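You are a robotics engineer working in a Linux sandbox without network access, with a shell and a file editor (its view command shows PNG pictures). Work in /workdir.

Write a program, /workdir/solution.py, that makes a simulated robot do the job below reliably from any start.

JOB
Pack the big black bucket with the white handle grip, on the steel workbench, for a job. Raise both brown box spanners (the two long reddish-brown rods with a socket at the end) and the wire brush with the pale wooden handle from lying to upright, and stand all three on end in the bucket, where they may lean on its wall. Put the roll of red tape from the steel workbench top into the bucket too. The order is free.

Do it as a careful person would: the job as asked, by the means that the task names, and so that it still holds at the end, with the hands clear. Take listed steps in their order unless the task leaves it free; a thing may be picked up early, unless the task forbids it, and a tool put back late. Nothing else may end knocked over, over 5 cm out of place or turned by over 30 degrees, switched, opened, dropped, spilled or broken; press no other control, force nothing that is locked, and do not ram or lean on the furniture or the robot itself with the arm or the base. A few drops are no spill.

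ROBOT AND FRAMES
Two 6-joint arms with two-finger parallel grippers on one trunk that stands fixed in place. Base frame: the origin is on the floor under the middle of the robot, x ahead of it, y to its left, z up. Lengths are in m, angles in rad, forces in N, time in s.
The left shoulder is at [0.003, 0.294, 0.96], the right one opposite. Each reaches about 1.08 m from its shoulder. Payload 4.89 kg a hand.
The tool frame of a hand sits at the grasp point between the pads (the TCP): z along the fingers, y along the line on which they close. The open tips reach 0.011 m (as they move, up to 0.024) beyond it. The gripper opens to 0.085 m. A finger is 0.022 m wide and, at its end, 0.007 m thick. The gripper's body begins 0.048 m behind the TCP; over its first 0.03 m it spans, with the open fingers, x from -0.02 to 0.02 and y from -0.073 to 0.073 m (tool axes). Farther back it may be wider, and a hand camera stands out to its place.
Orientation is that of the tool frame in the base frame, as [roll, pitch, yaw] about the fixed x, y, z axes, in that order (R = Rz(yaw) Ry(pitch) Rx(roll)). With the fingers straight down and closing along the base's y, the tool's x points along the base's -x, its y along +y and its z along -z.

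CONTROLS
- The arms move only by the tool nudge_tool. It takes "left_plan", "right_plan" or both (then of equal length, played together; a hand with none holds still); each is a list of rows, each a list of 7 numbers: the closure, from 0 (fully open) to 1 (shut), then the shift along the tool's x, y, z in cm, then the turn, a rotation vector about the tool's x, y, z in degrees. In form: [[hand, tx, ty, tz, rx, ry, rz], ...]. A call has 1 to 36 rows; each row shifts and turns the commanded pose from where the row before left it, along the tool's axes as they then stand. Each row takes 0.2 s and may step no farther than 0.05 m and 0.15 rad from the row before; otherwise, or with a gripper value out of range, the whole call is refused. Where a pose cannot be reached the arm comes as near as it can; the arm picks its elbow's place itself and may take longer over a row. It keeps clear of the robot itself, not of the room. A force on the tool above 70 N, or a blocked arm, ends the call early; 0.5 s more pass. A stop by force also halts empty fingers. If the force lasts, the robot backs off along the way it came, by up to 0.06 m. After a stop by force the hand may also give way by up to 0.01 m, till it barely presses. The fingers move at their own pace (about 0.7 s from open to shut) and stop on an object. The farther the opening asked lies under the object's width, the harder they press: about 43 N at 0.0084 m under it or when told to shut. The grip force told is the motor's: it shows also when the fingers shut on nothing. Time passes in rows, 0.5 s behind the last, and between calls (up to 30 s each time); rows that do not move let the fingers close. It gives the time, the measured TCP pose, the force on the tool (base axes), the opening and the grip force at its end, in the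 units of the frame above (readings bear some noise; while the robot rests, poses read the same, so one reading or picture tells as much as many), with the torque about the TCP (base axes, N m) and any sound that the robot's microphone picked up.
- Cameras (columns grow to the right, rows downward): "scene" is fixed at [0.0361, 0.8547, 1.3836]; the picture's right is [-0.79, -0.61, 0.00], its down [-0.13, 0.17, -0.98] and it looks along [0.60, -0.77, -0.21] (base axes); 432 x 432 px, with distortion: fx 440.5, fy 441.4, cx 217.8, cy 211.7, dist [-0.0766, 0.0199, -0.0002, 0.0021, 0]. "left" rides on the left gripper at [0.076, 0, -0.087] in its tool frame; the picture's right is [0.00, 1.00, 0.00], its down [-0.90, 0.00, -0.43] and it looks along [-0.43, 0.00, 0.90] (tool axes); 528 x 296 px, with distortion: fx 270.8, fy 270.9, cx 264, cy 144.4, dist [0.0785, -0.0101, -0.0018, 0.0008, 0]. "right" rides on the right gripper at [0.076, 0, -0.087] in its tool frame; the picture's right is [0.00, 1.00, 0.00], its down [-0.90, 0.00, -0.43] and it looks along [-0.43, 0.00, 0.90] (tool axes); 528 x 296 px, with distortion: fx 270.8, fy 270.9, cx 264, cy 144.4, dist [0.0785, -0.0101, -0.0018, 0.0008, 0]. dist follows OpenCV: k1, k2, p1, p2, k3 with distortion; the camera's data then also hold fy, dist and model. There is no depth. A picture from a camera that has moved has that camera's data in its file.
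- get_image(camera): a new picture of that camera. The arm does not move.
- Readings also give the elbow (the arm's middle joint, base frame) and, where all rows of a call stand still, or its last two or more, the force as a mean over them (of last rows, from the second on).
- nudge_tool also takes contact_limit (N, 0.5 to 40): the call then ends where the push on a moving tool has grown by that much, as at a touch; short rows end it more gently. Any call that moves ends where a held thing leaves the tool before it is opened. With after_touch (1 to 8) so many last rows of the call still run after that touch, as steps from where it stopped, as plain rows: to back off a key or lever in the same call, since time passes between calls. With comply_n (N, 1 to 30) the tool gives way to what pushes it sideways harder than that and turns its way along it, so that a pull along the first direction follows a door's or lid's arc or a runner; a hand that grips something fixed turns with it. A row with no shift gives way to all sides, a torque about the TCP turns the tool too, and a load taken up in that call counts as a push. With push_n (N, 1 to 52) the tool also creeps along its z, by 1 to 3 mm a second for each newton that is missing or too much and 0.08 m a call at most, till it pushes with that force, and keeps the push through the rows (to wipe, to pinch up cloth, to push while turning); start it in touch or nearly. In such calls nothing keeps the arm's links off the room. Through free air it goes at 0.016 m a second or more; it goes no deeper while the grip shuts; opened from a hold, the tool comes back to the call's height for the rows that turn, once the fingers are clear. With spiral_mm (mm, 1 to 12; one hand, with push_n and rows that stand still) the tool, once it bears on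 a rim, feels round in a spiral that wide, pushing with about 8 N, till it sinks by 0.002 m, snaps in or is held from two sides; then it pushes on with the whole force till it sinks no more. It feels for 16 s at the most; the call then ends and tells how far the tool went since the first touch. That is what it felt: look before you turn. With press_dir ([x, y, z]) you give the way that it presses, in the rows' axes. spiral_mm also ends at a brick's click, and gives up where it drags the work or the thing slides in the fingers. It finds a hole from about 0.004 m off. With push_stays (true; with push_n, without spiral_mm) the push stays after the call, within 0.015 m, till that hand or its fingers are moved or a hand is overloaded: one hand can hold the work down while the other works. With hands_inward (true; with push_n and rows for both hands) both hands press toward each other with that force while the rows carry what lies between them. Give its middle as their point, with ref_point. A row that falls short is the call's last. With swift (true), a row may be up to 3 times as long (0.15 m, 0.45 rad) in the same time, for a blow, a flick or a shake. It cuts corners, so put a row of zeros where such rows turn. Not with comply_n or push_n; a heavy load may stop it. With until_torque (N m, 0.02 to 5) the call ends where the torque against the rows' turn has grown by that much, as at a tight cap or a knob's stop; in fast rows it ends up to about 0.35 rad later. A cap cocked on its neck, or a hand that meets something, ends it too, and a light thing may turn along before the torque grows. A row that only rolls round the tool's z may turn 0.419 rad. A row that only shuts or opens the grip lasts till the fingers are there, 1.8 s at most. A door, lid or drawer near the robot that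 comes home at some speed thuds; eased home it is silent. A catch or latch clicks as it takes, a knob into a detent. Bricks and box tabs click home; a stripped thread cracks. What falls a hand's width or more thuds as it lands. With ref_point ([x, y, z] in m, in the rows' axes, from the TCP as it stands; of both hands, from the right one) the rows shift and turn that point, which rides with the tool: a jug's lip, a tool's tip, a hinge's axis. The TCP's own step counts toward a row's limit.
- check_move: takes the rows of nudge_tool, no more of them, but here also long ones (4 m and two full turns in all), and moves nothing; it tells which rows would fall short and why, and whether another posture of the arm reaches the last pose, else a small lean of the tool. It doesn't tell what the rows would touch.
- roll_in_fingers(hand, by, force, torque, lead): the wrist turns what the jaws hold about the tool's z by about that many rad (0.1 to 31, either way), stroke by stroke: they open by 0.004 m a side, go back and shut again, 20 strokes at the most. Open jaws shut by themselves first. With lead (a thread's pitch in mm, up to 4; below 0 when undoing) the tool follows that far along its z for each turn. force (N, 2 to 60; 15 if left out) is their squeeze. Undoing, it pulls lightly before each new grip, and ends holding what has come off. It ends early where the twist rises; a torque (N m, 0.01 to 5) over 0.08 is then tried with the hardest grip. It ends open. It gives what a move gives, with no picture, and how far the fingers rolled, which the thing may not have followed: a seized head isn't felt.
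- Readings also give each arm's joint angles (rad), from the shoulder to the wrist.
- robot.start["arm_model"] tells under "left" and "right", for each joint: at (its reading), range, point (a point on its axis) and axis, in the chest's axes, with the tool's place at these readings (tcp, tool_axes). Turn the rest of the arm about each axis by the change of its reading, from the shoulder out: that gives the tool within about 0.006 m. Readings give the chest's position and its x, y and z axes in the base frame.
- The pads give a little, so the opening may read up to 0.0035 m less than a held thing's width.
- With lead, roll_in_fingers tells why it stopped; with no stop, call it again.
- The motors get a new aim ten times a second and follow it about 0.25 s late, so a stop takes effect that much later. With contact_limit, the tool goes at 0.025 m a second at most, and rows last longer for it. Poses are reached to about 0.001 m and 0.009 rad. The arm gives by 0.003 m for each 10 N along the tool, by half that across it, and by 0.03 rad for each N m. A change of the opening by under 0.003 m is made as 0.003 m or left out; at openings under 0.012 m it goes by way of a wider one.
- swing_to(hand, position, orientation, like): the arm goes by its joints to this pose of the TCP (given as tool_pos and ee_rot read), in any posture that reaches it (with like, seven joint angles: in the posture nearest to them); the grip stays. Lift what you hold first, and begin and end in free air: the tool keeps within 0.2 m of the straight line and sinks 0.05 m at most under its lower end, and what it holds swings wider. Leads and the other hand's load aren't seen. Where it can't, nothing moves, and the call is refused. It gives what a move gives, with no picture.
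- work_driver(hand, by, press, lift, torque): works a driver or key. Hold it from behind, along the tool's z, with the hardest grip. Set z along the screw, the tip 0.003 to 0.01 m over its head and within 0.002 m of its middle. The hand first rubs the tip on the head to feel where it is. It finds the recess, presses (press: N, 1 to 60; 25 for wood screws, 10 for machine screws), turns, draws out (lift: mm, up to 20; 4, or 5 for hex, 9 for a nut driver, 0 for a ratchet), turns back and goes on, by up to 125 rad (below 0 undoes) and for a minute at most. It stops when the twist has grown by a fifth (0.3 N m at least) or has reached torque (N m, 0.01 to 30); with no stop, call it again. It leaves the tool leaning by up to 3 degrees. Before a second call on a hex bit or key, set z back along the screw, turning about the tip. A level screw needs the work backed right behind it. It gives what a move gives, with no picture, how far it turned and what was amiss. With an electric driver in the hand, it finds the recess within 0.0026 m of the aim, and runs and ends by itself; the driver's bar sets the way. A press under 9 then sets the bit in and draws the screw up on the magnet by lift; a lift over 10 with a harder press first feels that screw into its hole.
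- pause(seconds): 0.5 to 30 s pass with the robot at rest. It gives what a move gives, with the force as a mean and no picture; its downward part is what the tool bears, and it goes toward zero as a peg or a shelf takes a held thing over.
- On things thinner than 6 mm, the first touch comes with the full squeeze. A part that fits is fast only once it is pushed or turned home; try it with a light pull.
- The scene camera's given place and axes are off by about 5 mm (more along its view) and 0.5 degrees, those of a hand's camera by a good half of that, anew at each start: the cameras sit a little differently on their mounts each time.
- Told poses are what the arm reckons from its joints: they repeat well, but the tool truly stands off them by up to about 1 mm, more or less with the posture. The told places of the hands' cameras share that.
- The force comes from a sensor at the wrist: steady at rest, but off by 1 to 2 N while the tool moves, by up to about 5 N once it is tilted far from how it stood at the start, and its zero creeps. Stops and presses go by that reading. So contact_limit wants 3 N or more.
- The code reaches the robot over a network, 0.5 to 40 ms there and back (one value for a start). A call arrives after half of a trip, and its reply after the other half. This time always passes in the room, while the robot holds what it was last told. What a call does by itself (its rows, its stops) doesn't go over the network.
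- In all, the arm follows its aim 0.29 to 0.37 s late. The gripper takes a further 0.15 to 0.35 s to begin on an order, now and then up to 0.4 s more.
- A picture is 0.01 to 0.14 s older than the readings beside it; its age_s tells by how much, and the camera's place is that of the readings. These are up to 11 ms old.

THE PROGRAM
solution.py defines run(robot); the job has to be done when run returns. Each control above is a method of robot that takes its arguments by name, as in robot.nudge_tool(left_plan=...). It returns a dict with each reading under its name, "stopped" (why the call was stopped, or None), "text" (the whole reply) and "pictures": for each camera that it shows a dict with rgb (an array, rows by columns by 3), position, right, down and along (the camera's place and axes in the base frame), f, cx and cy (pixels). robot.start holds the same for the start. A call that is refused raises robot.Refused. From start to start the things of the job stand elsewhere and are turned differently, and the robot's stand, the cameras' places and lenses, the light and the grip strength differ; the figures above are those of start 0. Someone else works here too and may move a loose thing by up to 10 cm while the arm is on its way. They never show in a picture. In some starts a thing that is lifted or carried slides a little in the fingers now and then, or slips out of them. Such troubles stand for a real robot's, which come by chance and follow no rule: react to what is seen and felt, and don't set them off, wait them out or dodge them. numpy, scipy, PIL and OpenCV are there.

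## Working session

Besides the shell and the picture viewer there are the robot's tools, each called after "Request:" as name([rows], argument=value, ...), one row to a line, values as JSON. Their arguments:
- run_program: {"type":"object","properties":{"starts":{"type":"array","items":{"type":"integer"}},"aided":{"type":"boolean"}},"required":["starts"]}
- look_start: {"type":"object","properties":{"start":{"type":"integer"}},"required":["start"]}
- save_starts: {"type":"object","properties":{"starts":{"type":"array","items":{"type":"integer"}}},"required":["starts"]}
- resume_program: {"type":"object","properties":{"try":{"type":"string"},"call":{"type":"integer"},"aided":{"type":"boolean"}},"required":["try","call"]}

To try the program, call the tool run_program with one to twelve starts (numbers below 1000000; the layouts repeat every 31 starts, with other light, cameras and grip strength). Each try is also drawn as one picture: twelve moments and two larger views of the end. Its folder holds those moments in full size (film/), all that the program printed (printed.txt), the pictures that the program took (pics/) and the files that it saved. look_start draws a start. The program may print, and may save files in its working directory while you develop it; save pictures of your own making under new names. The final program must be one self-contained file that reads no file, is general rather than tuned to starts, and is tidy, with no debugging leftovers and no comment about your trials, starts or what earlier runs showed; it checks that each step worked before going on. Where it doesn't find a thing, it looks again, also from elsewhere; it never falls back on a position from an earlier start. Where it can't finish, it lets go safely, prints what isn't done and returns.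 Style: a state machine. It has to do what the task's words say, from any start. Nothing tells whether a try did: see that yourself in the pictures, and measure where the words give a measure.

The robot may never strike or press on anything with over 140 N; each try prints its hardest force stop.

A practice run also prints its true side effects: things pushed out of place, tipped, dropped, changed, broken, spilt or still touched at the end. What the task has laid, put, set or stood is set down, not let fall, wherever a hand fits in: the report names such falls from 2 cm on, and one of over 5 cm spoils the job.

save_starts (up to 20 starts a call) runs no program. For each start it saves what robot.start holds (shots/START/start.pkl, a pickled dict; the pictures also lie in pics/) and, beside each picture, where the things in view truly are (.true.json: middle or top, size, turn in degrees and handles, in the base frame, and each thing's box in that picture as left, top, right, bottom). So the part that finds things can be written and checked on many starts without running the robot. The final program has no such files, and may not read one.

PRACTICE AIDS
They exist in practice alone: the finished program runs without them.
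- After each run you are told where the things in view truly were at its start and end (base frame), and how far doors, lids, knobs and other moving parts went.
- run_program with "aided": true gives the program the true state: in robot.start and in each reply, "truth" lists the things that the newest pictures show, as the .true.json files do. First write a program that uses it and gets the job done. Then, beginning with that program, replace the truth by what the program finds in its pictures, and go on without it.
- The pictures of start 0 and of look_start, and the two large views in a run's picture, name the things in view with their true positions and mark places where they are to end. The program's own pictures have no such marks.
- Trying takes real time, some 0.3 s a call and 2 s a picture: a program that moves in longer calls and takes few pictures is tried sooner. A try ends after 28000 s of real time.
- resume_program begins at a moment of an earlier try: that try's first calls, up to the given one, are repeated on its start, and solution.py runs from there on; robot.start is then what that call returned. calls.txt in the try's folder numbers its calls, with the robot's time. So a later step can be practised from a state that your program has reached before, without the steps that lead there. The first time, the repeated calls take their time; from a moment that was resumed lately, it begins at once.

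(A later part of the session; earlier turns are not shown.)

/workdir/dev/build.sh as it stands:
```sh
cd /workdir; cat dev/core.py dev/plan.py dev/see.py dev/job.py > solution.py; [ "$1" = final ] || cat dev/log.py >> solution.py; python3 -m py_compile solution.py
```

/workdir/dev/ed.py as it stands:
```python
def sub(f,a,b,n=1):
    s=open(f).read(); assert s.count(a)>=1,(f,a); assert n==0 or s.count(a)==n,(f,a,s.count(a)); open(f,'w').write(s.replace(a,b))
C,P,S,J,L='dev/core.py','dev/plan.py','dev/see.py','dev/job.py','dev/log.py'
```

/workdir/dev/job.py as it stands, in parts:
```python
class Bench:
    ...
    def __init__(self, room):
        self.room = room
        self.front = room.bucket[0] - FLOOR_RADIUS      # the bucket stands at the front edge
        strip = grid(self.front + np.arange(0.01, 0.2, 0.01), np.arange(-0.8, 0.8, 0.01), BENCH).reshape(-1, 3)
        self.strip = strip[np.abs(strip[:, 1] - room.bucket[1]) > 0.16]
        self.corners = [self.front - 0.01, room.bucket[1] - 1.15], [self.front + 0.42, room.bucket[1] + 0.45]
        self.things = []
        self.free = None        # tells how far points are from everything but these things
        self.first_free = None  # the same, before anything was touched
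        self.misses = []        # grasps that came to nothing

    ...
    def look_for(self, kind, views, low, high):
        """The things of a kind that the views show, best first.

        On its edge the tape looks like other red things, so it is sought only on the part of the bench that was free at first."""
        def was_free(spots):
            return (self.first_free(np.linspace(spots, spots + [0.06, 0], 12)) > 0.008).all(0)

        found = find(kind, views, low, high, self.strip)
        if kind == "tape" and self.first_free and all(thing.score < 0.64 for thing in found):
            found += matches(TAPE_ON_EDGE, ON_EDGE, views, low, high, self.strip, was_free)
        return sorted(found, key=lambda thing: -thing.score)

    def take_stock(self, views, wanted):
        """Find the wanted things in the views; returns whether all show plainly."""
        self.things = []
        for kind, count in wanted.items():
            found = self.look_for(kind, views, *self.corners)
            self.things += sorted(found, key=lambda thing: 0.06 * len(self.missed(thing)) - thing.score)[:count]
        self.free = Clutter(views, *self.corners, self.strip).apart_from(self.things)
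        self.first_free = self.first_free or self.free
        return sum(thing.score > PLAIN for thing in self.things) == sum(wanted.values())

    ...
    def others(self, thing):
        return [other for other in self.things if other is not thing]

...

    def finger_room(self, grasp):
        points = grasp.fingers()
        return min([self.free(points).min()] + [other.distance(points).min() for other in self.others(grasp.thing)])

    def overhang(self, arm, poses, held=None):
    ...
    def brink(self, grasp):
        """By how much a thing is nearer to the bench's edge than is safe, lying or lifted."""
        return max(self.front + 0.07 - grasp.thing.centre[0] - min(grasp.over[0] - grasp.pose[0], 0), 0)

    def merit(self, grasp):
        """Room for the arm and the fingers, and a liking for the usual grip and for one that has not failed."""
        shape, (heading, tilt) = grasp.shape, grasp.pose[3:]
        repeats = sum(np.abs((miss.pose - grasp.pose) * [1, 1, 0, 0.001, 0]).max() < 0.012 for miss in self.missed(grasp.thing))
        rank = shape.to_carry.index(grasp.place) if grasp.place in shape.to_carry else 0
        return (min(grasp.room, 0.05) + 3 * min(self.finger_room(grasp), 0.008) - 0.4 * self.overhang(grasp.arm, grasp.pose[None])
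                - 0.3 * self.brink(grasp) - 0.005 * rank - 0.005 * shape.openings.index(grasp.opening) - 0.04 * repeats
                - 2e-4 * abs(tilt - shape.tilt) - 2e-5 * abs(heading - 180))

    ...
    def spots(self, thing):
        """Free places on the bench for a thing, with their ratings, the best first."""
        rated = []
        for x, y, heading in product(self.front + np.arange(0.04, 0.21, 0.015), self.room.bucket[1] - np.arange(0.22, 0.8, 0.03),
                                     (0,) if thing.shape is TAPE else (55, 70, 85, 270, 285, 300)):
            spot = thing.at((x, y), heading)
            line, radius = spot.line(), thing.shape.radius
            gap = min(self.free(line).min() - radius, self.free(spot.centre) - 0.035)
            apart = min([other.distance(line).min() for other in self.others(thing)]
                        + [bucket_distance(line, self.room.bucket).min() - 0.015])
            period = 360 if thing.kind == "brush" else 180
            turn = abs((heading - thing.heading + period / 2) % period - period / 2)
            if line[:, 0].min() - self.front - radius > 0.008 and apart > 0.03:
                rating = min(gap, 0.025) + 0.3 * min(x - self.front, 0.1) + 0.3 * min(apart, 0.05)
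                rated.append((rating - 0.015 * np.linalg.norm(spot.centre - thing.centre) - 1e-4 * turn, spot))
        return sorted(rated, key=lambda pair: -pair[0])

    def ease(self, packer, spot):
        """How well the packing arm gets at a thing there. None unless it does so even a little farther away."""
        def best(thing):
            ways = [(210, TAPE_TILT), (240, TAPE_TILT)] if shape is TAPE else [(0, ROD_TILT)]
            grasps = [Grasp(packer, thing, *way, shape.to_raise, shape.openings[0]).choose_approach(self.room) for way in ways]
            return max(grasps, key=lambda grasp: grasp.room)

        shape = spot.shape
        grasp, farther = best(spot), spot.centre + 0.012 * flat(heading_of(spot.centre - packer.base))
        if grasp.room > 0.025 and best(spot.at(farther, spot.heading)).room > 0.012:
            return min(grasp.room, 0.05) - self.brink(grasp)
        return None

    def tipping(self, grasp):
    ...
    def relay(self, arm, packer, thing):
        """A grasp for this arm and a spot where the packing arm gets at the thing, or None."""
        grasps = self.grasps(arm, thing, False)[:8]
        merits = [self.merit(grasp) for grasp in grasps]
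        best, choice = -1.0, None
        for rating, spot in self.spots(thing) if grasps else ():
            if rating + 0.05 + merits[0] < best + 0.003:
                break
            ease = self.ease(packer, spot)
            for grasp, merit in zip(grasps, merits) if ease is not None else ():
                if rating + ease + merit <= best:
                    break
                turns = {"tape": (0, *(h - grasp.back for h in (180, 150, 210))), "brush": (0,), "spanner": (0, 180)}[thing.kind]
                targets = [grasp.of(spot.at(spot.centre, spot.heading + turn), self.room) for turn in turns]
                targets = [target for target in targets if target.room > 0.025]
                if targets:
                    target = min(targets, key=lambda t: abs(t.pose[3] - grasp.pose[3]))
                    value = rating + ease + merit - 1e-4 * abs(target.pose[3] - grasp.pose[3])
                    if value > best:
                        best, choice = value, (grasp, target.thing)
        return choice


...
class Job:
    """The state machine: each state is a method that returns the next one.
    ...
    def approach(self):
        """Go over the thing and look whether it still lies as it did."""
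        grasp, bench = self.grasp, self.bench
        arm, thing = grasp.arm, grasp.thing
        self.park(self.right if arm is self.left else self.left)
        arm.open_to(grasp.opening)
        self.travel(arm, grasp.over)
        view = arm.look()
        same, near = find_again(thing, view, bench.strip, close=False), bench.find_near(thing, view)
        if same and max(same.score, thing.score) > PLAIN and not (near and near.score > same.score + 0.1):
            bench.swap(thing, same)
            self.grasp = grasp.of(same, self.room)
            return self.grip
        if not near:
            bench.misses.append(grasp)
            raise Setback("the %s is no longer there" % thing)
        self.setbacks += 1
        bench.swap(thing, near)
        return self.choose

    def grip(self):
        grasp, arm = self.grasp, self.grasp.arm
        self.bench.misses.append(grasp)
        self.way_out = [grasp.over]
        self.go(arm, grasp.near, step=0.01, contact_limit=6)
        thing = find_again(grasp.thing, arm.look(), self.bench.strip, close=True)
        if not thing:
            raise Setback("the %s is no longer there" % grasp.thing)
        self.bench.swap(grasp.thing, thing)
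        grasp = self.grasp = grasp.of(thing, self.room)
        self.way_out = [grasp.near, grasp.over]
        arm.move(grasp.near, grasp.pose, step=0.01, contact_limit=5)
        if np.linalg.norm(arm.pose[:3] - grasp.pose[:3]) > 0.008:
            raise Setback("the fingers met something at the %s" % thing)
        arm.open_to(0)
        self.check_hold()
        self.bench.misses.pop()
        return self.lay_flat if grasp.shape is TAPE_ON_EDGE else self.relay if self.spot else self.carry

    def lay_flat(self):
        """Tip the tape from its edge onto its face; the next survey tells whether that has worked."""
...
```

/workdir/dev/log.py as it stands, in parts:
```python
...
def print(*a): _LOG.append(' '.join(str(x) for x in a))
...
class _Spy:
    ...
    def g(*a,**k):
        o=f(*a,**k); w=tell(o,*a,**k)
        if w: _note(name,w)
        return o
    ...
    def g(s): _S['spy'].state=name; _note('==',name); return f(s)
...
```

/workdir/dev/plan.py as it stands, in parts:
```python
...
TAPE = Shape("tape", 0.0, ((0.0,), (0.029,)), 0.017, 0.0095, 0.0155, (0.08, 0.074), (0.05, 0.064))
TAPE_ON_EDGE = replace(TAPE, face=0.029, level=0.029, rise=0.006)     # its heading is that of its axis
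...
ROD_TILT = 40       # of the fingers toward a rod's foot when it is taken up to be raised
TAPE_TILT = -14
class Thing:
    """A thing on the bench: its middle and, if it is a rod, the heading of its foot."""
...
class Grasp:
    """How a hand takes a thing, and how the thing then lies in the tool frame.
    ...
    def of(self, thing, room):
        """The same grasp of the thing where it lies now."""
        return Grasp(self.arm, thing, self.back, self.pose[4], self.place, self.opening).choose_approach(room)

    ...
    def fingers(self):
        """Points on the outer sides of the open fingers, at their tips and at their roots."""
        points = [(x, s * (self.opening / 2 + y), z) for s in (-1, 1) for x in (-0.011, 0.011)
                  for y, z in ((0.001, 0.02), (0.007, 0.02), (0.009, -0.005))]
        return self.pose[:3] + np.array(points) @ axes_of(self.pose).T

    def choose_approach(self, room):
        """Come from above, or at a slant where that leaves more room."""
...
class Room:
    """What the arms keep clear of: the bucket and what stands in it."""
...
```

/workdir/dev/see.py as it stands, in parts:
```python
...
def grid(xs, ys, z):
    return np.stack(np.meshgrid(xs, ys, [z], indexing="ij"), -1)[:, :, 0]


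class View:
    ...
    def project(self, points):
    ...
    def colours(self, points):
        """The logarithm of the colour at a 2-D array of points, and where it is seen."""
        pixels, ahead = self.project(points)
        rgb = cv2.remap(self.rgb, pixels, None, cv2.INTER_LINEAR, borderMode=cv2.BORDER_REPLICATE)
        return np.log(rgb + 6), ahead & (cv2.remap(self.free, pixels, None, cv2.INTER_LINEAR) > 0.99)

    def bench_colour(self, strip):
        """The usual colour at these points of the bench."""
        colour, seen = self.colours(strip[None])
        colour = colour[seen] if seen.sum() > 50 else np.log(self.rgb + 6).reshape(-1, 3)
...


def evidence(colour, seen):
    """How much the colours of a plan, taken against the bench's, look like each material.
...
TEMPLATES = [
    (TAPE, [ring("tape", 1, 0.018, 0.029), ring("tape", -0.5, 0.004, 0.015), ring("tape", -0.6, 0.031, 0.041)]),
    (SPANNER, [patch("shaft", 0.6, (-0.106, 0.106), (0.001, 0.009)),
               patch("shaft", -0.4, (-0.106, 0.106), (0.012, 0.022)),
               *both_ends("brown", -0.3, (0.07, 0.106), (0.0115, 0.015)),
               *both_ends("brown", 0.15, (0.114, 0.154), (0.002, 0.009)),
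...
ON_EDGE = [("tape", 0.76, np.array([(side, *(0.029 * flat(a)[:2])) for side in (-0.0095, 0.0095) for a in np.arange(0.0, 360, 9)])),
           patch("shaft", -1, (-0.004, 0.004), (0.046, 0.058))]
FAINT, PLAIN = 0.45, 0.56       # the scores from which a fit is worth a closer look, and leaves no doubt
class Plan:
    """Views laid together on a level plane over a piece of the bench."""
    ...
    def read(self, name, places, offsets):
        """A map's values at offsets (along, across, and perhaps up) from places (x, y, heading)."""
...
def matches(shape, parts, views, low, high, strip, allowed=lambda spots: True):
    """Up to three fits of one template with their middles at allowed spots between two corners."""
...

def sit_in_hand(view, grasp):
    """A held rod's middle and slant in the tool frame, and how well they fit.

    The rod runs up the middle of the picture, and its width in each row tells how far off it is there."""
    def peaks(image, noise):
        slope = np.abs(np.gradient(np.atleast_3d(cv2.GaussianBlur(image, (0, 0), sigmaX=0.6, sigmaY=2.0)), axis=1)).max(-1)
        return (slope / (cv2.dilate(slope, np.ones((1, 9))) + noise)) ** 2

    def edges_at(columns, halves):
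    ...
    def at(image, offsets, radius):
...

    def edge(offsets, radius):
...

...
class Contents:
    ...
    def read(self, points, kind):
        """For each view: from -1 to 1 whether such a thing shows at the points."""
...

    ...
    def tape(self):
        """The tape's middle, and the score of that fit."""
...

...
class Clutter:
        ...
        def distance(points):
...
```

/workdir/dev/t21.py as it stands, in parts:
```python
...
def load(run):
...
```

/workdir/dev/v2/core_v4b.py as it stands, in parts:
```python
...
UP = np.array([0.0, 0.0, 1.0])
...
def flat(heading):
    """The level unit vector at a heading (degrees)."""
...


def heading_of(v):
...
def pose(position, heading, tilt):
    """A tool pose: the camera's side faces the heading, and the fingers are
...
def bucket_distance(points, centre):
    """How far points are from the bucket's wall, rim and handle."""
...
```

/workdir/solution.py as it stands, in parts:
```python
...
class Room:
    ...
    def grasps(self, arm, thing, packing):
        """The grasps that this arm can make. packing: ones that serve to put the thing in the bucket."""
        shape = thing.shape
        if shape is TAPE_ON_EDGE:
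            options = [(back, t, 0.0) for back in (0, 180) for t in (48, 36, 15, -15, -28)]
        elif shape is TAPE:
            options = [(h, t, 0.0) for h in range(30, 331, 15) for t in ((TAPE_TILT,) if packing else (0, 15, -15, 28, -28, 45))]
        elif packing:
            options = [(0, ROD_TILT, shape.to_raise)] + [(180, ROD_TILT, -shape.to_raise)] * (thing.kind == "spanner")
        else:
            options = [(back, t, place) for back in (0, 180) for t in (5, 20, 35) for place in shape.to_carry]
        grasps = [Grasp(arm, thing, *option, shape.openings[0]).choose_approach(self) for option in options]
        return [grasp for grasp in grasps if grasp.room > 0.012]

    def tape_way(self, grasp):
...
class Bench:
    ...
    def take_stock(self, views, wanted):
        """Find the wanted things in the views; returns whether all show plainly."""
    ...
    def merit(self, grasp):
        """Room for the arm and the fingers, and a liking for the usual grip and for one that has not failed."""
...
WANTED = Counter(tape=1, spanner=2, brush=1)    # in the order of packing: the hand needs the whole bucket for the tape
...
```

```bash
cd /workdir; python3 dev/t27.py 021 | cut -c1-400; sed -n 12,62p runs/021_start119/log.txt | cut -c1-190
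```

```text
start112 (a t74) (a t96) (b t70) | ['carry:slip', 'relay:slip'] []
start114 (a t74) (a t73) (b t67) | [] []
start115 (a t74) (a t73) (b t69) | [] []
start116 (a t74) (a t74) (b t68) | [] []
start117 (a t74) (a t73) (b t69) | [] []
start118 (a t85) (a t75) (b t68) | ['carry:slip', 'relay:slip', 'grip:the spanner at (0.67, -0.39) is no longer', 'carry:slip', 'carry:slip'] []
start119 (a t72) B106:survey:4 panner106:survey:3 (a t73) (b t67) | ['grip:the tape at (0.62, 0.20) is no longer the', 'grip:the tape is not in the fingers', 'recover:the right hand fell short of its goal', 'grip:the tape is not in the fingers', 'recover:the right hand fell short of its goal'] ['Not done, not seen in the bucket: tape']
start120 (a t73) (a t73) (b t68) | ['grip:the fingers met something at the tape at '] []
start121 (a t74) (a t76) (b t68) | ['relay:the tape does not come down on the bench'] []
start122 (a t74) (a t73) (b t69) | ['grip:the tape at (0.80, 0.18) is no longer the'] []
start123 B72:inspect:2 (a t74) (a t75) (b t87) | ['carry:slip', 'grip:the spanner at (0.86, -0.14) is no longer', 'relay:slip', 'relay:slip', 'relay:slip', 'relay:slip'] []
start141 (a t75) (a t74) (b t91) | ['relay:slip', 'carry:slip', 'grip:the brush at (0.82, -0.07) is no longer t'] []
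[16 33s] look_for ['tape (0.621 0.200) 0 s0.65']
[16 33s] look_for ['spanner (0.763 -0.372) 91 s0.60', 'spanner (0.760 -0.034) 90 s0.60']
[16 33s] look_for ['brush (0.643 -0.102) 113 s0.84']
[16 33s] == choose
[16 33s] plan right tape (0.621 0.200) 0 s0.65 [  0.621   0.2     0.875 300.    -28.   ] place 0.0 open 0.08 room 0.049 fingers 0.020 -> tape (0.662 0.041) 0 s0.65
[16 33s] == approach
[19 41s] find_again over tape (0.621 0.202) 0 s0.74 [-0.  3.]
[19 41s] look_for ['tape (0.622 0.202) 0 s0.76']
[19 41s] == grip
      T 21 tape [0.664, 0.239, 0.859] yaw 130.0 tilt 0 [0.85, 0.869]
[21 48s] find_again close None None
Setback: the tape at (0.62, 0.20) is no longer there
[21 48s] == recover
[23 51s] == survey
      T 25 tape [0.675, 0.248, 0.859] yaw 130.0 tilt 0 [0.85, 0.869]
[29 59s] look_for ['tape EDGE (0.668 0.236) 77 s0.63', 'tape (0.676 0.248) 0 s0.62', 'tape EDGE (0.668 0.237) 97 s0.61', 'tape EDGE (0.669 0.238) 57 s0.61']
[29 59s] look_for ['spanner (0.762 -0.372) 91 s0.62', 'spanner (0.760 -0.035) 90 s0.59']
[29 59s] look_for ['brush (0.642 -0.103) 113 s0.84']
[29 59s] == choose
[29 59s] plan right tape EDGE (0.668 0.236) 77 s0.63 [  0.668   0.236   0.885 256.8   -28.   ] place 0.0 open 0.08 room 0.024 fingers 0.009 -> tape (0.662 0.041) 0 s0.65
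[29 59s] == approach
[32 65s] find_again over tape EDGE (0.672 0.229) 76 s0.60 [ 3. -7.]
[32 65s] look_for ['tape (0.676 0.249) 0 s0.61', 'tape EDGE (0.672 0.228) 84 s0.61', 'tape EDGE (0.672 0.226) 112 s0.55', 'tape EDGE (0.669 0.226) 30 s0.55']
[32 65s] == grip
[34 72s] find_again close tape EDGE (0.675 0.229) 75 s0.40 [ 3. -0.]
[36 77s] open_to width 0.0000 at [  0.675   0.23    0.885 255.049 -27.96 ]
Setback: the tape is not in the fingers
[36 77s] == recover
Setback: the right hand fell short of its goal
[39 83s] == recover
[41 84s] == survey
      T 43 tape [0.69, 0.265, 0.859] yaw 130.0 tilt 0 [0.85, 0.869]
[47 92s] look_for ['tape EDGE (0.680 0.251) 56 s0.64', 'tape EDGE (0.684 0.254) 75 s0.64', 'tape EDGE (0.683 0.254) 99 s0.63', 'tape (0.691 0.265) 0 s0.58']
[47 92s] look_for ['spanner (0.762 -0.372) 91 s0.63', 'spanner (0.759 -0.036) 90 s0.59']
[47 92s] look_for ['brush (0.642 -0.103) 113 s0.84']
[47 92s] == choose
[47 92s] plan NONE for tape EDGE (0.680 0.251) 56 s0.64
[47 92s] plan right spanner (0.759 -0.036) 90 s0.59 [  0.759  -0.036   0.879 270.     20.   ] place 0.0 open 0.044 room 0.139 fingers 0.043 -> spanner (0.737 0.041) 85 s0.59
[47 92s] == approach
[50 99s] find_again over spanner (0.761 -0.034) 90 s0.81 [2. 2.]
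[50 99s] look_for ['spanner (0.761 -0.034) 90 s0.81']
[50 99s] == grip
[52 106s] find_again close spanner (0.760 -0.034) 91 s0.87 [-2.  0.]
[54 110s] open_to width 0.0185 at [  0.76   -0.034   0.88  270.702  19.824]
[54 110s] == relay
      T 57 spanner [0.671, -0.006, 1.054] yaw -95.0 tilt 0 [1.039, 1.069]
[57 114s] sit_in_hand 2 fit 0.84 [-1.  0.  2.]
   .. touch 59 stopped in row 10 (right hand): the force on the tool change [0.738, 0.0407, 0.8797] [-0.1, 0.7, -2.0]
      T 62 spanner [0.738, 0.04, 0.865] yaw -95.0 tilt 0 [0.849, 0.881]
[62 124s] find_again over spanner (0.739 0.036) 85 s0.54 [ 2. -5.]
[62 124s] == approach
```

```bash
cd /workdir; grep -h "plan right tape" runs/021_*/log.txt | cut -c1-150 | awk '{print}' | head -30; sed -n 16,36p runs/021_start120/log.txt | cut -c1-170; echo; sed -n 16,42p runs/021_start121/log.txt | cut -c1-170; python3 - <<'E'
import pickle,numpy as np
for x in pickle.load(open('/workdir/runs/021_start119/reads.pkl','rb')):
    if 33<=x['n']<=41: print(x['n'],x['state'],x['right_tool_pos'],x['right_ee_rot'],x['right_wrist_force'],x['right_joint angles'],x['stopped'])
E
```

```text
[16 35s] plan right tape (0.584 0.107) 0 s0.74 [  0.584   0.107   0.875 180.      0.   ] place 0.0 open 0.08 room 0.057 fingers 0.023 -> tape (0.706 -
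[16 35s] plan right tape (0.748 0.138) 0 s0.64 [  0.748   0.138   0.875 300.    -28.   ] place 0.0 open 0.08 room 0.056 fingers 0.050 -> tape (0.753 -
[16 34s] plan right tape (0.750 0.117) 0 s0.68 [  0.75    0.117   0.875 240.    -15.   ] place 0.0 open 0.08 room 0.049 fingers 0.049 -> tape (0.778 -
[16 35s] plan right tape (0.609 0.182) 0 s0.71 [  0.609   0.182   0.875 285.    -28.   ] place 0.0 open 0.08 room 0.054 fingers 0.014 -> tape (0.686 0
[16 34s] plan right tape (0.658 0.046) 0 s0.71 [  0.658   0.046   0.875 135.     15.   ] place 0.0 open 0.08 room 0.054 fingers 0.020 -> tape (0.737 -
[16 34s] plan right tape (0.588 0.176) 0 s0.71 [  0.588   0.176   0.875 195.      0.   ] place 0.0 open 0.08 room 0.046 fingers 0.017 -> tape (0.644 0
[16 33s] plan right tape (0.621 0.200) 0 s0.65 [  0.621   0.2     0.875 300.    -28.   ] place 0.0 open 0.08 room 0.049 fingers 0.020 -> tape (0.662 0
[29 59s] plan right tape EDGE (0.668 0.236) 77 s0.63 [  0.668   0.236   0.885 256.8   -28.   ] place 0.0 open 0.08 room 0.024 fingers 0.009 -> tape (0
[92 202s] plan right tape EDGE (0.683 0.254) 89 s0.64 [  0.683   0.254   0.885 268.8   -28.   ] place 0.0 open 0.074 room 0.012 fingers 0.003 -> None
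[16 34s] plan right tape (0.651 0.104) 0 s0.70 [  0.651   0.104   0.875 255.    -28.   ] place 0.0 open 0.08 room 0.043 fingers 0.041 -> tape (0.643 -
[16 33s] plan right tape (0.741 0.100) 0 s0.69 [  0.741   0.1     0.875 255.    -15.   ] place 0.0 open 0.08 room 0.061 fingers 0.043 -> tape (0.817 -
[41 85s] plan right tape (0.738 0.100) 0 s0.69 [  0.738   0.1     0.875 255.    -15.   ] place 0.0 open 0.08 room 0.062 fingers 0.043 -> tape (0.817 -
[16 34s] plan right tape (0.803 0.188) 0 s0.62 [  0.803   0.188   0.875 240.    -28.   ] place 0.0 open 0.08 room 0.056 fingers 0.030 -> tape (0.751 0
[29 58s] plan right tape (0.751 0.208) 0 s0.64 [  0.75    0.208   0.875 270.    -28.   ] place 0.0 open 0.08 room 0.042 fingers 0.067 -> tape (0.751 0
[16 34s] plan right tape (0.754 0.117) 0 s0.63 [  0.754   0.117   0.875 255.    -28.   ] place 0.0 open 0.08 room 0.039 fingers 0.040 -> tape (0.726 -
[16 36s] plan right tape (0.757 0.169) 0 s0.66 [  0.757   0.169   0.875 270.    -28.   ] place 0.0 open 0.08 room 0.038 fingers 0.063 -> tape (0.712 -
[33 71s] plan right tape (0.748 0.173) 0 s0.66 [  0.748   0.173   0.875 270.    -28.   ] place 0.0 open 0.08 room 0.043 fingers 0.060 -> tape (0.712 -
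[16 34s] plan right tape (0.651 0.104) 0 s0.70 [  0.651   0.104   0.875 255.    -28.   ] place 0.0 open 0.08 room 0.043 fingers 0.041 -> tape (0.643 -0.062) 0 s0.70
[16 34s] == approach
[19 42s] find_again over tape (0.657 0.114) 0 s0.73 [ 6. 10.]
[19 42s] look_for ['tape (0.657 0.114) 0 s0.73']
[19 42s] == grip
[21 49s] find_again close tape (0.654 0.114) 0 s0.71 [-2.  0.]
[23 54s] open_to width 0.0580 at [  0.654   0.114   0.875 254.593 -28.304]
[23 54s] == relay
   .. touch 27 stopped in row 10 (right hand): the force on the tool change [0.6426, -0.0614, 0.8755] [1.9, 0.0, 1.4]
      T 30 spanner [0.69, -0.211, 0.865] yaw 83.0 tilt 0 [0.849, 0.881]
      T 30 tape [0.641, -0.065, 0.859] yaw -18.0 tilt 0 [0.85, 0.869]
[30 67s] find_again over tape (0.647 -0.062) 0 s0.63 [4. 0.]
[30 67s] == approach
[34 77s] find_again over tape (0.642 -0.067) 0 s0.77 [-4. -5.]
[34 77s] look_for ['tape (0.642 -0.067) 0 s0.77']
[34 77s] == grip
[36 83s] find_again close tape (0.642 -0.067) 0 s0.67 [-0.  0.]
   .. touch 37 stopped in row 6 (left hand): the force on the tool changed  [0.6419, -0.0672, 0.8979] [0.0, -0.2, 0.1]
Setback: the fingers met something at the tape at (0.64, -0.07)
[37 86s] == recover
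[39 89s] == survey

[16 33s] plan right tape (0.741 0.100) 0 s0.69 [  0.741   0.1     0.875 255.    -15.   ] place 0.0 open 0.08 room 0.061 fingers 0.043 -> tape (0.817 -0.072) 0 s0.69
[16 33s] == approach
[19 40s] find_again over tape (0.739 0.099) 0 s0.79 [-2. -1.]
[19 40s] look_for ['tape (0.740 0.099) 0 s0.80']
[19 40s] == grip
[21 47s] find_again close tape (0.740 0.098) 0 s0.74 [ 1. -1.]
[23 51s] open_to width 0.0607 at [  0.739   0.097   0.875 254.781 -15.241]
[23 51s] == relay
   .. touch 27 stopped in row 8 (right hand): the force on the tool changed [0.8179, -0.0726, 0.8986] [-0.3, -0.1, 0.9]
   .. touch 28 stopped in row 2 (right hand): the force on the tool changed [0.8173, -0.0725, 0.898] [-0.1, 0.1, 1.0]
Setback: the tape does not come down on the bench
[28 62s] == recover
   .. touch 33 stopped in row 10 (right hand): the force on the tool change [0.7403, 0.098, 0.8758] [-0.7, -0.5, 1.3]
[35 77s] == survey
      T 37 brush [0.764, -0.098, 0.87] yaw 93.0 tilt 0 [0.85, 0.89]
[41 85s] look_for ['tape (0.738 0.100) 0 s0.69']
[41 85s] look_for ['spanner (0.811 -0.448) 83 s0.82', 'spanner (0.858 -0.083) 90 s0.65']
[41 85s] look_for ['brush (0.761 -0.098) 93 s0.87']
[41 85s] == choose
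[41 85s] plan right tape (0.738 0.100) 0 s0.69 [  0.738   0.1     0.875 255.    -15.   ] place 0.0 open 0.08 room 0.062 fingers 0.043 -> tape (0.817 -0.042) 0 s0.69
[41 85s] == approach
[44 92s] find_again over tape (0.737 0.099) 0 s0.79 [-1. -1.]
[44 92s] look_for ['tape (0.737 0.099) 0 s0.79']
[44 92s] == grip
[46 98s] find_again close tape (0.737 0.098) 0 s0.73 [ 0. -1.]
[48 103s] open_to width 0.0607 at [  0.737   0.097   0.875 255.    -14.782]
[48 103s] == relay
33 grip [0.6713, 0.23, 0.9352] [-3.14, 0.489, -1.813] [-0.2, 0.3, -0.3] [0.578, 0.852, 0.0, 1.049, 2.272, 1.246, -0.689] None
35 grip [0.6746, 0.2295, 0.8848] [-3.14, 0.488, -1.831] [-0.4, -0.2, 0.0] [0.576, 0.904, 0.0, 1.089, 2.37, 1.251, -0.674] None
36 grip [0.6746, 0.2294, 0.8917] [-3.14, 0.499, -1.831] [-1.1, -1.1, 10.3] [0.574, 0.897, 0.0, 1.091, 2.372, 1.244, -0.672] None
37 recover [0.6746, 0.2294, 0.8916] [-3.14, 0.499, -1.831] [-0.9, -1.1, 10.1] [0.574, 0.897, 0.0, 1.091, 2.372, 1.244, -0.672] None
38 recover [0.6745, 0.2293, 0.8919] [-3.14, 0.499, -1.831] [0.0, 0.0, -0.4] [0.574, 0.895, 0.0, 1.093, 2.374, 1.244, -0.672] None
39 recover [0.6514, 0.1388, 1.0687] [3.138, 0.483, -1.832] [-0.7, 0.3, -0.7] [0.487, 0.567, 0.0, 1.182, 2.087, 1.222, -0.761] None
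40 recover [0.6512, 0.139, 1.0688] [3.138, 0.482, -1.832] [-0.6, 0.1, -0.7] [0.487, 0.567, 0.0, 1.18, 2.086, 1.222, -0.761] None
41 recover [0.651, 0.1382, 1.0748] [3.138, 0.482, -1.832] [-0.6, -1.0, -0.2] [0.487, 0.562, 0.0, 1.171, 2.073, 1.222, -0.763] None
```

```bash
cd /workdir; cat dev/t29.py; python3 - <<'E'
exec(open('dev/ed.py').read())
sub(S,'''def sit_in_hand(view, grasp):''','''def likeness(tape, views, strip):
    """How well the tape's red sides, as it lies or stands, cover the red about it in the steepest view."""
    view = min(views, key=lambda view: np.linalg.norm((view.picture["position"] - tape.centre)[:2]))
    axis, across = UP if tape.shape is TAPE else flat(tape.heading), flat(tape.heading + 90)
    face = TAPE.level * axis * np.sign((view.picture["position"] - tape.centre) @ axis)
    circle = flat(np.arange(0.0, 360, 10)) @ [across, np.cross(axis, across), axis]
    drawn = np.zeros_like(view.free)
    for points, value in ((np.r_[face + TAPE.radius * circle, TAPE.radius * circle - face], 1), (face + 0.017 * circle, 0)):
        cv2.fillConvexPoly(drawn, cv2.convexHull(np.round(view.project(tape.centre + points)[0]).astype(np.int32)), value)
    span = np.arange(-0.055, 0.055, Plan.CELL)
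    points = tape.centre + grid(span, span, 0)
    colour, seen = view.colours(points)
    red = evidence(colour - view.bench_colour(strip), seen)["tape"]
    drawn = cv2.remap(drawn, view.project(points)[0], None, cv2.INTER_LINEAR)
    return np.minimum(red, drawn)[seen].sum() / (np.maximum(red, drawn)[seen].sum() + 1)


def sit_in_hand(view, grasp):''')
sub(J,'''        self.first_free = None  # the same, before anything was touched
''','''        self.first_free = None  # the same, from before the tape was first taken up
''')
sub(J,'''        On its edge the tape looks like other red things, so it is sought only on the part of the bench that was free at first."""''',
'''        A tape that has fallen may stand on its edge. It then looks like other red things, so it is sought only where the bench was free."""''')
sub(J,'''        if kind == "tape" and self.first_free and all(thing.score < 0.64 for thing in found):
            found += matches(TAPE_ON_EDGE, ON_EDGE, views, low, high, self.strip, was_free)
        return sorted(found, key=lambda thing: -thing.score)
''','''        if kind == "tape" and self.first_free:
            standing = matches(TAPE_ON_EDGE, ON_EDGE, views, low, high, self.strip, was_free)
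            standing = sorted(standing, key=lambda thing: -thing.score)[:1]
            if standing and all(likeness(standing[0], views, self.strip) > likeness(thing, views, self.strip) + 0.05 for thing in found):
                return standing
        return found
''')
sub(J,'''        self.first_free = self.first_free or self.free
''','')
sub(J,'''        self.bench.misses.pop()
''','''        self.bench.misses.pop()
        if thing.kind == "tape":
            self.bench.first_free = self.bench.first_free or self.bench.free
''')
sub(J,'''        if same and max(same.score, thing.score) > PLAIN and not (near and near.score > same.score + 0.1):
''','''        if same and near and (near.score > same.score + 0.1 or (near.shape, same.shape) == (TAPE, TAPE_ON_EDGE)):
            same = None
        if same and max(same.score, thing.score) > PLAIN:
''')
# room for the fingers at the relay spot
sub(J,'''            apart = min([other.distance(line).min() for other in self.others(thing)]
                        + [bucket_distance(line, self.room.bucket).min() - 0.015])
''','''            apart = min([other.distance(line).min() for other in self.others(thing)]
                        + [bucket_distance(line, self.room.bucket).min() - 0.015]) - radius
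''')
sub(J,'''and apart > 0.03:
                rating = min(gap, 0.025) + 0.3 * min(x - self.front, 0.1) + 0.3 * min(apart, 0.05)''','''and apart > 0.012:
                rating = min(gap, 0.025) + 0.3 * min(x - self.front, 0.1) + 0.3 * min(apart, 0.035)''')
sub(J,'''    def finger_room(self, grasp):
        points = grasp.fingers()
        return min([self.free(points).min()] + [other.distance(points).min() for other in self.others(grasp.thing)])
''','''    def finger_room(self, grasp, thing=None):
        """The room beside the open fingers. thing: the one to be moved there, which is then out of the way."""
        points = grasp.fingers()
        return min([self.free(points).min()] + [other.distance(points).min() for other in self.others(thing or grasp.thing)])

    def cramp(self, grasp, thing=None):
        return 3 * max(0.008 - self.finger_room(grasp, thing), 0)
''')
sub(J,'''(min(grasp.room, 0.05) + 3 * min(self.finger_room(grasp), 0.008) - 0.4''','''(min(grasp.room, 0.05) - self.cramp(grasp) - 0.4''')
sub(J,'''    def ease(self, packer, spot):
        """How well the packing arm gets at a thing there. None unless it does so even a little farther away."""
        def best(thing):
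            ways = [(210, TAPE_TILT), (240, TAPE_TILT)] if shape is TAPE else [(0, ROD_TILT)]
            grasps = [Grasp(packer, thing, *way, shape.to_raise, shape.openings[0]).choose_approach(self.room) for way in ways]
            return max(grasps, key=lambda grasp: grasp.room)

        shape = spot.shape
        grasp, farther = best(spot), spot.centre + 0.012 * flat(heading_of(spot.centre - packer.base))
        if grasp.room > 0.025 and best(spot.at(farther, spot.heading)).room > 0.012:
            return min(grasp.room, 0.05) - self.brink(grasp)
        return None
''','''    def ease(self, packer, thing, spot):
        """How well the packing arm gets at the thing on a spot. None unless it does so even a little farther away."""
        shape, eases = thing.shape, []
        farther = spot.at(spot.centre + 0.012 * flat(heading_of(spot.centre - packer.base)), spot.heading)
        for way in [(heading, TAPE_TILT) for heading in (180, 210, 240)] if shape is TAPE else [(0, ROD_TILT)]:
            grasp = Grasp(packer, spot, *way, shape.to_raise, shape.openings[0]).choose_approach(self.room)
            if grasp.room > 0.025 and grasp.of(farther, self.room).room > 0.012:
                eases.append(min(grasp.room, 0.05) - self.brink(grasp) - self.cramp(grasp, thing))
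        return max(eases, default=None)
''')
sub(J,'''            ease = self.ease(packer, spot)''','''            ease = self.ease(packer, thing, spot)''')
sub(J,'''                targets = [target for target in targets if target.room > 0.025]
                if targets:
                    target = min(targets, key=lambda t: abs(t.pose[3] - grasp.pose[3]))
                    value = rating + ease + merit - 1e-4 * abs(target.pose[3] - grasp.pose[3])
                    if value > best:
                        best, choice = value, (grasp, target.thing)
''','''                for target in targets:
                    value = rating + ease + merit - self.cramp(target, thing) - 1e-4 * abs(target.pose[3] - grasp.pose[3])
                    if target.room > 0.025 and value > best:
                        best, choice = value, (grasp, target.thing)
''')
sub(J,'''(0, *(h - grasp.back for h in (180, 150, 210)))''','''(0, *(h - grasp.back for h in (180, 150, 210, 240)))''')
E
sh dev/build.sh
cat > dev/t37.py <<'E'
import glob
exec(open('dev/t21.py').read().split("if __name__")[0])
flat_,edge_=[],[]
for r in sorted(sum([glob.glob('runs/%s*'%p) for p in sys.argv[1:]],[])):
  S,b=load(r[5:]); o=[]
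  for s in S[:36]:
    T=[t for t in s['truth'] if t['name']=='insulating tape']
    if not T or abs(T[0]['centre'][1]-b.room.bucket[1])<.11 or T[0]['centre'][2]>.89 or s['state'] not in('survey','search','approach'): continue
    t=T[0]; c=np.array(t['centre']); v=view(s); ray=s['pic']['position']-c
    f=sorted(matches(TAPE_ON_EDGE,ON_EDGE,[v],c-.06,c+.06,b.strip),key=lambda t:-t.score)[:1]; g=matches(TAPE,TEMPLATES[0][1],[v],c-.06,c+.06,b.strip)[:1]
    if f and g: (edge_ if 30<t['tilt']<150 else flat_).append((round(float(likeness(f[0],[v],b.strip)-likeness(g[0],[v],b.strip)),2),round(float(likeness(g[0],[v],b.strip)),2),r[7:8]+r[14:],s['n']))
print('flat',len(flat_),sorted(flat_)[::-1][:8]); print('edge',len(edge_),sorted(edge_)[:8])
E
python3 dev/t37.py 020 021 017_start110
```

```text
# relay planning on the first saved survey of each run, all things in order
import sys,glob,time;sys.path.insert(0,'dev')
from t21 import *
from multiprocessing import Pool
class Rb: start=pickle.load(open('shots/1/start.pkl','rb'))
L=Arm(Rb,'left');Rr=Arm(Rb,'right')
def job(run):
    S,b=load(run); V=[view(s) for s in S if s['state']=='survey'][:3]; b.take_stock(V,WANTED); o=run[4:]; t0=time.time()
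    for t in sorted(b.things,key=lambda t:('tsb'.index(t.kind[0]),t.centre[0])):
        r=b.relay(Rr,L,t)
        if r:
            b.swap(t,r[1]); g=b.grasps(L,r[1],True)[0]
            o+=' |%s e%.0f/%.0f dy%.2f h%.0f gap%.0f f%.0f r%.0f'%(t.kind[0],1000*(r[1].centre[0]-b.front+.005),1000*(r[1].centre[0]+g.over[0]-g.pose[0]-b.front+.005),r[1].centre[1]-b.room.bucket[1],r[1].heading,1000*(b.free(r[1].line()).min()-t.shape.radius),1000*b.finger_room(g),1000*g.room); t=r[1]
        else: o+=' |NONE'
        b.things=b.others(t)
    return o+' %.0fs'%(time.time()-t0)
if __name__=='__main__':
  for o in Pool(2).map(job,[p.split('/')[1] for p in sorted(glob.glob('runs/%s*/shots.pkl'%sys.argv[1]))]): print(o)
flat 85 [(-0.12, 0.73, '1119', 90), (-0.15, 0.73, '1119', 95), (-0.15, 0.73, '1119', 32), (-0.16, 0.74, '1119', 27), (-0.17, 0.76, '1119', 45), (-0.17, 0.74, '1141', 31), (-0.19, 0.76, '7110', 14), (-0.19, 0.75, '1122', 14)]
edge 6 [(0.27, 0.52, '7110', 68), (0.28, 0.52, '0110', 15), (0.46, 0.44, '0110', 36), (0.47, 0.42, '0110', 18), (0.47, 0.42, '0110', 24), (0.47, 0.42, '0110', 30)]
```

```bash
cd /workdir; python3 - <<'E'
exec(open('dev/ed.py').read())
sub(J,'''(near.shape, same.shape) == (TAPE, TAPE_ON_EDGE)):''','''thing.kind == "tape" and near.shape is not same.shape):''')
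E
sh dev/build.sh; python3 dev/t29.py 021; python3 dev/t29.py 017
```

```text
start112 |t e150/150 dy-0.46 h0 gap89 f27 r78 |s e135/110 dy-0.73 h90 gap73 f97 r102 |s e195/167 dy-0.67 h90 gap57 f54 r53 |b e105/105 dy-0.64 h270 gap94 f74 r51 2s
start114 |t e150/150 dy-0.49 h0 gap89 f32 r75 |s e150/122 dy-0.67 h90 gap97 f64 r70 |s e165/136 dy-0.64 h90 gap85 f77 r53 |b e105/105 dy-0.64 h270 gap94 f74 r57 2s
start115 |t e135/135 dy-0.40 h0 gap109 f19 r50 |s e135/105 dy-0.61 h90 gap111 f15 r49 |s e180/149 dy-0.61 h105 gap37 f53 r53 |b e120/88 dy-0.40 h55 gap34 f63 r107 3s
start116 |t e105/105 dy-0.64 h0 gap80 f16 r101 |s e105/81 dy-0.79 h90 gap27 f77 r156 |s e210/210 dy-0.64 h90 gap37 f30 r47 |b e105/105 dy-0.58 h300 gap28 f52 r57 2s
start117 |t e135/105 dy-0.49 h0 gap100 f38 r92 |s e135/108 dy-0.64 h90 gap112 f21 r50 |s e135/108 dy-0.64 h90 gap112 f21 r50 |b e120/90 dy-0.40 h55 gap34 f63 r85 3s
start118 |t e105/79 dy-0.67 h0 gap80 f18 r166 |s e105/105 dy-0.79 h105 gap31 f72 r95 |s e195/195 dy-0.64 h90 gap48 f41 r52 |b e120/88 dy-0.40 h85 gap97 f86 r60 1s
start119 |t e120/120 dy-0.37 h0 gap94 f24 r53 |s e180/146 dy-0.37 h85 gap69 f80 r47 |s e210/181 dy-0.70 h90 gap42 f39 r81 |b e120/88 dy-0.40 h85 gap97 f86 r60 2s
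start120 |t e75/75 dy-0.37 h0 gap28 f9 r49 |s e135/109 dy-0.67 h90 gap118 f18 r58 |s e150/124 dy-0.67 h90 gap104 f33 r53 |b e105/75 dy-0.37 h70 gap51 f46 r54 3s
start121 |t e45/45 dy-0.49 h0 gap23 f12 r107 |s e75/75 dy-0.70 h105 gap25 f43 r48 |s e75/75 dy-0.70 h105 gap25 f43 r48 |b e150/152 dy-0.25 h55 gap25 f16 r54 4s
start122 |t e120/120 dy-0.37 h0 gap94 f27 r50 |s e120/94 dy-0.76 h105 gap38 f86 r122 |s e165/172 dy-0.28 h70 gap33 f97 r54 |b e105/105 dy-0.58 h300 gap28 f52 r60 2s
start123 |t e60/60 dy-0.46 h345 gap37 f18 r101 |s e105/77 dy-0.64 h105 gap54 f49 r90 |s e105/105 dy-0.61 h105 gap54 f26 r67 |b e120/88 dy-0.37 h55 gap34 f63 r58 4s
start141 |t e135/105 dy-0.55 h0 gap109 f24 r80 |s e120/93 dy-0.70 h90 gap108 f40 r83 |s e120/93 dy-0.70 h90 gap108 f92 r83 |b e120/90 dy-0.46 h55 gap34 f63 r54 2s
start101 |t e120/87 dy-0.40 h0 gap94 f33 r57 |s e135/106 dy-0.61 h105 gap82 f22 r58 |s e135/106 dy-0.61 h105 gap82 f22 r58 |b e120/88 dy-0.37 h55 gap34 f63 r58 5s
start102 |t e120/120 dy-0.40 h0 gap94 f27 r59 |s e105/81 dy-0.79 h90 gap36 f77 r156 |s e150/117 dy-0.40 h85 gap105 f64 r66 |b e105/73 dy-0.40 h85 gap82 f72 r78 1s
start103 |t e120/91 dy-0.61 h0 gap94 f35 r130 |s e105/79 dy-0.76 h90 gap56 f77 r100 |s e180/146 dy-0.40 h70 gap34 f43 r54 |b e105/105 dy-0.64 h270 gap94 f74 r62 2s
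start104 |t e120/120 dy-0.37 h0 gap94 f21 r50 |s e135/107 dy-0.73 h90 gap73 f60 r91 |s e150/150 dy-0.61 h90 gap100 f42 r51 |b e120/88 dy-0.43 h70 gap65 f72 r62 2s
start105 |t e120/87 dy-0.37 h0 gap94 f27 r46 |s e120/120 dy-0.28 h55 gap22 f48 r62 |s e120/120 dy-0.28 h55 gap22 f77 r62 |b e120/88 dy-0.37 h55 gap34 f63 r58 3s
start106 |t e105/79 dy-0.58 h0 gap80 f19 r115 |s e120/120 dy-0.64 h90 gap108 f37 r48 |s e120/95 dy-0.70 h90 gap108 f92 r80 |b e105/105 dy-0.67 h270 gap94 f74 r56 2s
start107 |t e135/105 dy-0.55 h330 gap109 f28 r80 |s e135/107 dy-0.67 h90 gap117 f40 r82 |s e165/136 dy-0.64 h90 gap85 f71 r53 |b e105/105 dy-0.64 h270 gap94 f74 r57 2s
start108 |t e150/150 dy-0.43 h0 gap103 f30 r56 |s e135/107 dy-0.67 h90 gap119 f38 r82 |s e165/136 dy-0.64 h90 gap88 f55 r53 |b e105/105 dy-0.64 h270 gap94 f74 r57 3s
start109 |t e45/45 dy-0.58 h0 gap23 f13 r116 |s e90/90 dy-0.73 h105 gap39 f57 r61 |s e165/136 dy-0.64 h90 gap88 f32 r53 |b e120/88 dy-0.37 h70 gap65 f72 r58 3s
start110 |t e135/105 dy-0.55 h0 gap100 f23 r80 |s e120/93 dy-0.70 h90 gap103 f43 r83 |s e120/93 dy-0.70 h90 gap103 f92 r83 |b e120/90 dy-0.46 h55 gap34 f60 r54 2s
start111 |t e210/210 dy-0.43 h0 gap51 f18 r56 |s e195/161 dy-0.34 h70 gap25 f56 r49 |s e165/138 dy-0.70 h90 gap91 f78 r79 |b e105/76 dy-0.43 h70 gap51 f57 r60 2s
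start113 |t e105/73 dy-0.37 h0 gap80 f40 r53 |s e135/135 dy-0.31 h55 gap37 f32 r61 |s e150/150 dy-0.31 h55 gap26 f100 r68 |b e120/90 dy-0.40 h55 gap34 f63 r85 3s
```

```bash
cd /workdir; cat > dev/t41.py <<'E'
exec(open('dev/t21.py').read().split("if __name__")[0])
import glob,time
class R: start=pickle.load(open(sorted(glob.glob('shots/*/start.pkl'))[0],'rb'))
j=Job(R)
for bx,by in ((.66,.41),(.76,.31)):
  room=Room(np.array([bx,by,0])); print('bucket',bx,by)
  for a in (225,250,270,290,310,330):
    o='%d '%a
    for r in (.135,.15,.17):
        th=Thing(TAPE,room.bucket+r*flat(float(a))); o+=' | r%.3f'%r
        for t in (-28,-35,45,57):
            o+=' %3.0f'%(1000*max(Grasp(arm,th,h,t,0,.074).choose_approach(room).room for h in range(30,331,15) for arm in(j.right,j.left)))
    print(o)
E
python3 dev/t41.py
```

```text
bucket 0.66 0.41
225  | r0.135  -2   1  -5   1 | r0.150  10  16   4  16 | r0.170  27  36  19  36
250  | r0.135  -2   1  -5   1 | r0.150  10  16   4  16 | r0.170  27  36  19  35
270  | r0.135  -2   1  -5  -0 | r0.150  10  15   4  16 | r0.170  27  36  19  35
290  | r0.135  -4   1  -5   1 | r0.150   9  16   4  16 | r0.170  25  36  19  35
310  | r0.135 -20  -7 -11  -6 | r0.150  -8  -4  -0   4 | r0.170  -1  11  16  19
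330  | r0.135 -35 -35 -25 -20 | r0.150 -27 -30 -24 -16 | r0.170 -22 -26 -12   3
bucket 0.76 0.31
225  | r0.135  -2   1  -5   1 | r0.150  10  16   4  15 | r0.170  27  36  19  34
250  | r0.135  -2   1  -5   1 | r0.150  10  16   4  16 | r0.170  27  35  19  35
270  | r0.135  -2   1  -5   1 | r0.150  10  16   4  16 | r0.170  27  36  19  36
290  | r0.135  -4  -1  -6  -0 | r0.150   9  14   3  14 | r0.170  25  33  18  32
310  | r0.135 -23 -18 -11  -8 | r0.150 -19  -6  -7  -3 | r0.170 -13   1  12  19
330  | r0.135 -44 -44 -27 -20 | r0.150 -44 -47 -28 -22 | r0.170 -47 -46 -25 -10
```

```bash
cd /workdir; python3 - <<'E'
exec(open('dev/ed.py').read())
sub(P,'''        return [grasp for grasp in grasps if grasp.room > 0.012]
''','''        roomy = [grasp for grasp in grasps if grasp.room > 0.012]
        return roomy if roomy or packing else [grasp for grasp in grasps if grasp.room > 0.002]
''')
E
sh dev/build.sh; python3 - <<'E'
exec(open('dev/t21.py').read().split("if __name__")[0])
import glob
class R: start=pickle.load(open(sorted(glob.glob('shots/*/start.pkl'))[0],'rb'))
j=Job(R); S,b=load('017_start110'); j.bench=b; j.room=b.room
b.take_stock([view(s) for s in S if s['n'] in(25,27,29)],WANTED)
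for g in b.grasps(j.right,b.things[0],False)[:6]: print(np.round(g.pose,3),'%.3f %.3f %.3f'%(g.room,b.finger_room(g),b.merit(g)))
E
sed -i 's/^def run(robot):\n    _S/&/' dev/log.py; cp solution.py v/sol_keep.py; sed -i 's/(0, 15, -15, 28, -28, 45))\]/(45,))]/' solution.py; grep -c "(45,))" solution.py
```

```text
[ 8.13e-01  2.14e-01  8.75e-01  2.55e+02 -2.80e+01] 0.023 0.011 0.016
[ 0.813  0.214  0.875 90.    45.   ] 0.024 0.011 0.009
[ 0.813  0.214  0.875 75.    45.   ] 0.021 0.010 -0.004
[ 0.813  0.214  0.875 60.    45.   ] 0.016 0.016 -0.012
1
```

Request:
resume_program(try="017_start110", call=23, aided=true)

```text
start 110: the program ran to its end; ended at 827 s after 340 calls; force stops 0; side effects: none; picture: runs/022_start110/film.png
truly, at the start (base frame, m): box spanner middle [0.81, -0.415, 0.865], turned -90.0 degrees; bucket middle [0.71, 0.36, 0.982], turned -90.0 degrees; box spanner middle [0.81, -0.085, 0.865], turned -90.0 degrees; wire brush middle [0.682, -0.139, 0.87], turned 53.0 degrees; insulating tape middle [0.755, 0.166, 0.859], turned -141.0 degrees; bucket handle middle [0.577, 0.36, 1.088], turned to 93.0 degrees (shut 93.0, open -93.0)
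truly, at the end (base frame, m): box spanner middle [0.795, 0.346, 1.006], turned 173.0 degrees; bucket middle [0.71, 0.361, 0.982], turned -90.0 degrees; box spanner middle [0.753, 0.286, 1.007], turned 119.0 degrees; wire brush middle [0.711, 0.43, 0.986], turned -90.0 degrees; insulating tape middle [0.677, 0.347, 0.863], turned -27.0 degrees; bucket handle middle [0.577, 0.36, 1.088], turned to 93.0 degrees (shut 93.0, open -93.0)
truly, parts that move: bucket handle turns from 93 (shut) to -93 (open) degrees: 93 at the start, 93 to 93 on the way, 93 at the end; bench vice jaw slides from 0 (shut) to 80 (open) mm: 60 at the start, 60 to 60 on the way, 60 at the end; ball valve lever turns from 0 (shut) to 90 (open) degrees: 0 at the start, 0 to 0 on the way, 0 at the end; left workbench drawer slides from 0 (shut) to 360 (open) mm: 0 at the start, 0 to 0 on the way, 0 at the end; carton flap turns from -90 (shut) to 172 (open) degrees: 115.6 at the start, 20 to 115.6 on the way, 115.6 at the end; bench vice screw turns from 0 (shut) to 4800 (open) degrees: 3600 at the start, 3600 to 3600 on the way, 3600 at the end; carton flap turns from -90 (shut) to 172 (open) degrees: 115.6 at the start, 115.6 to 115.6 on the way, 115.6 at the end; carton flap turns from -90 (shut) to 172 (open) degrees: 125.5 at the start, 125.5 to 125.5 on the way, 125.5 at the end
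packed 4 setbacks 10
```

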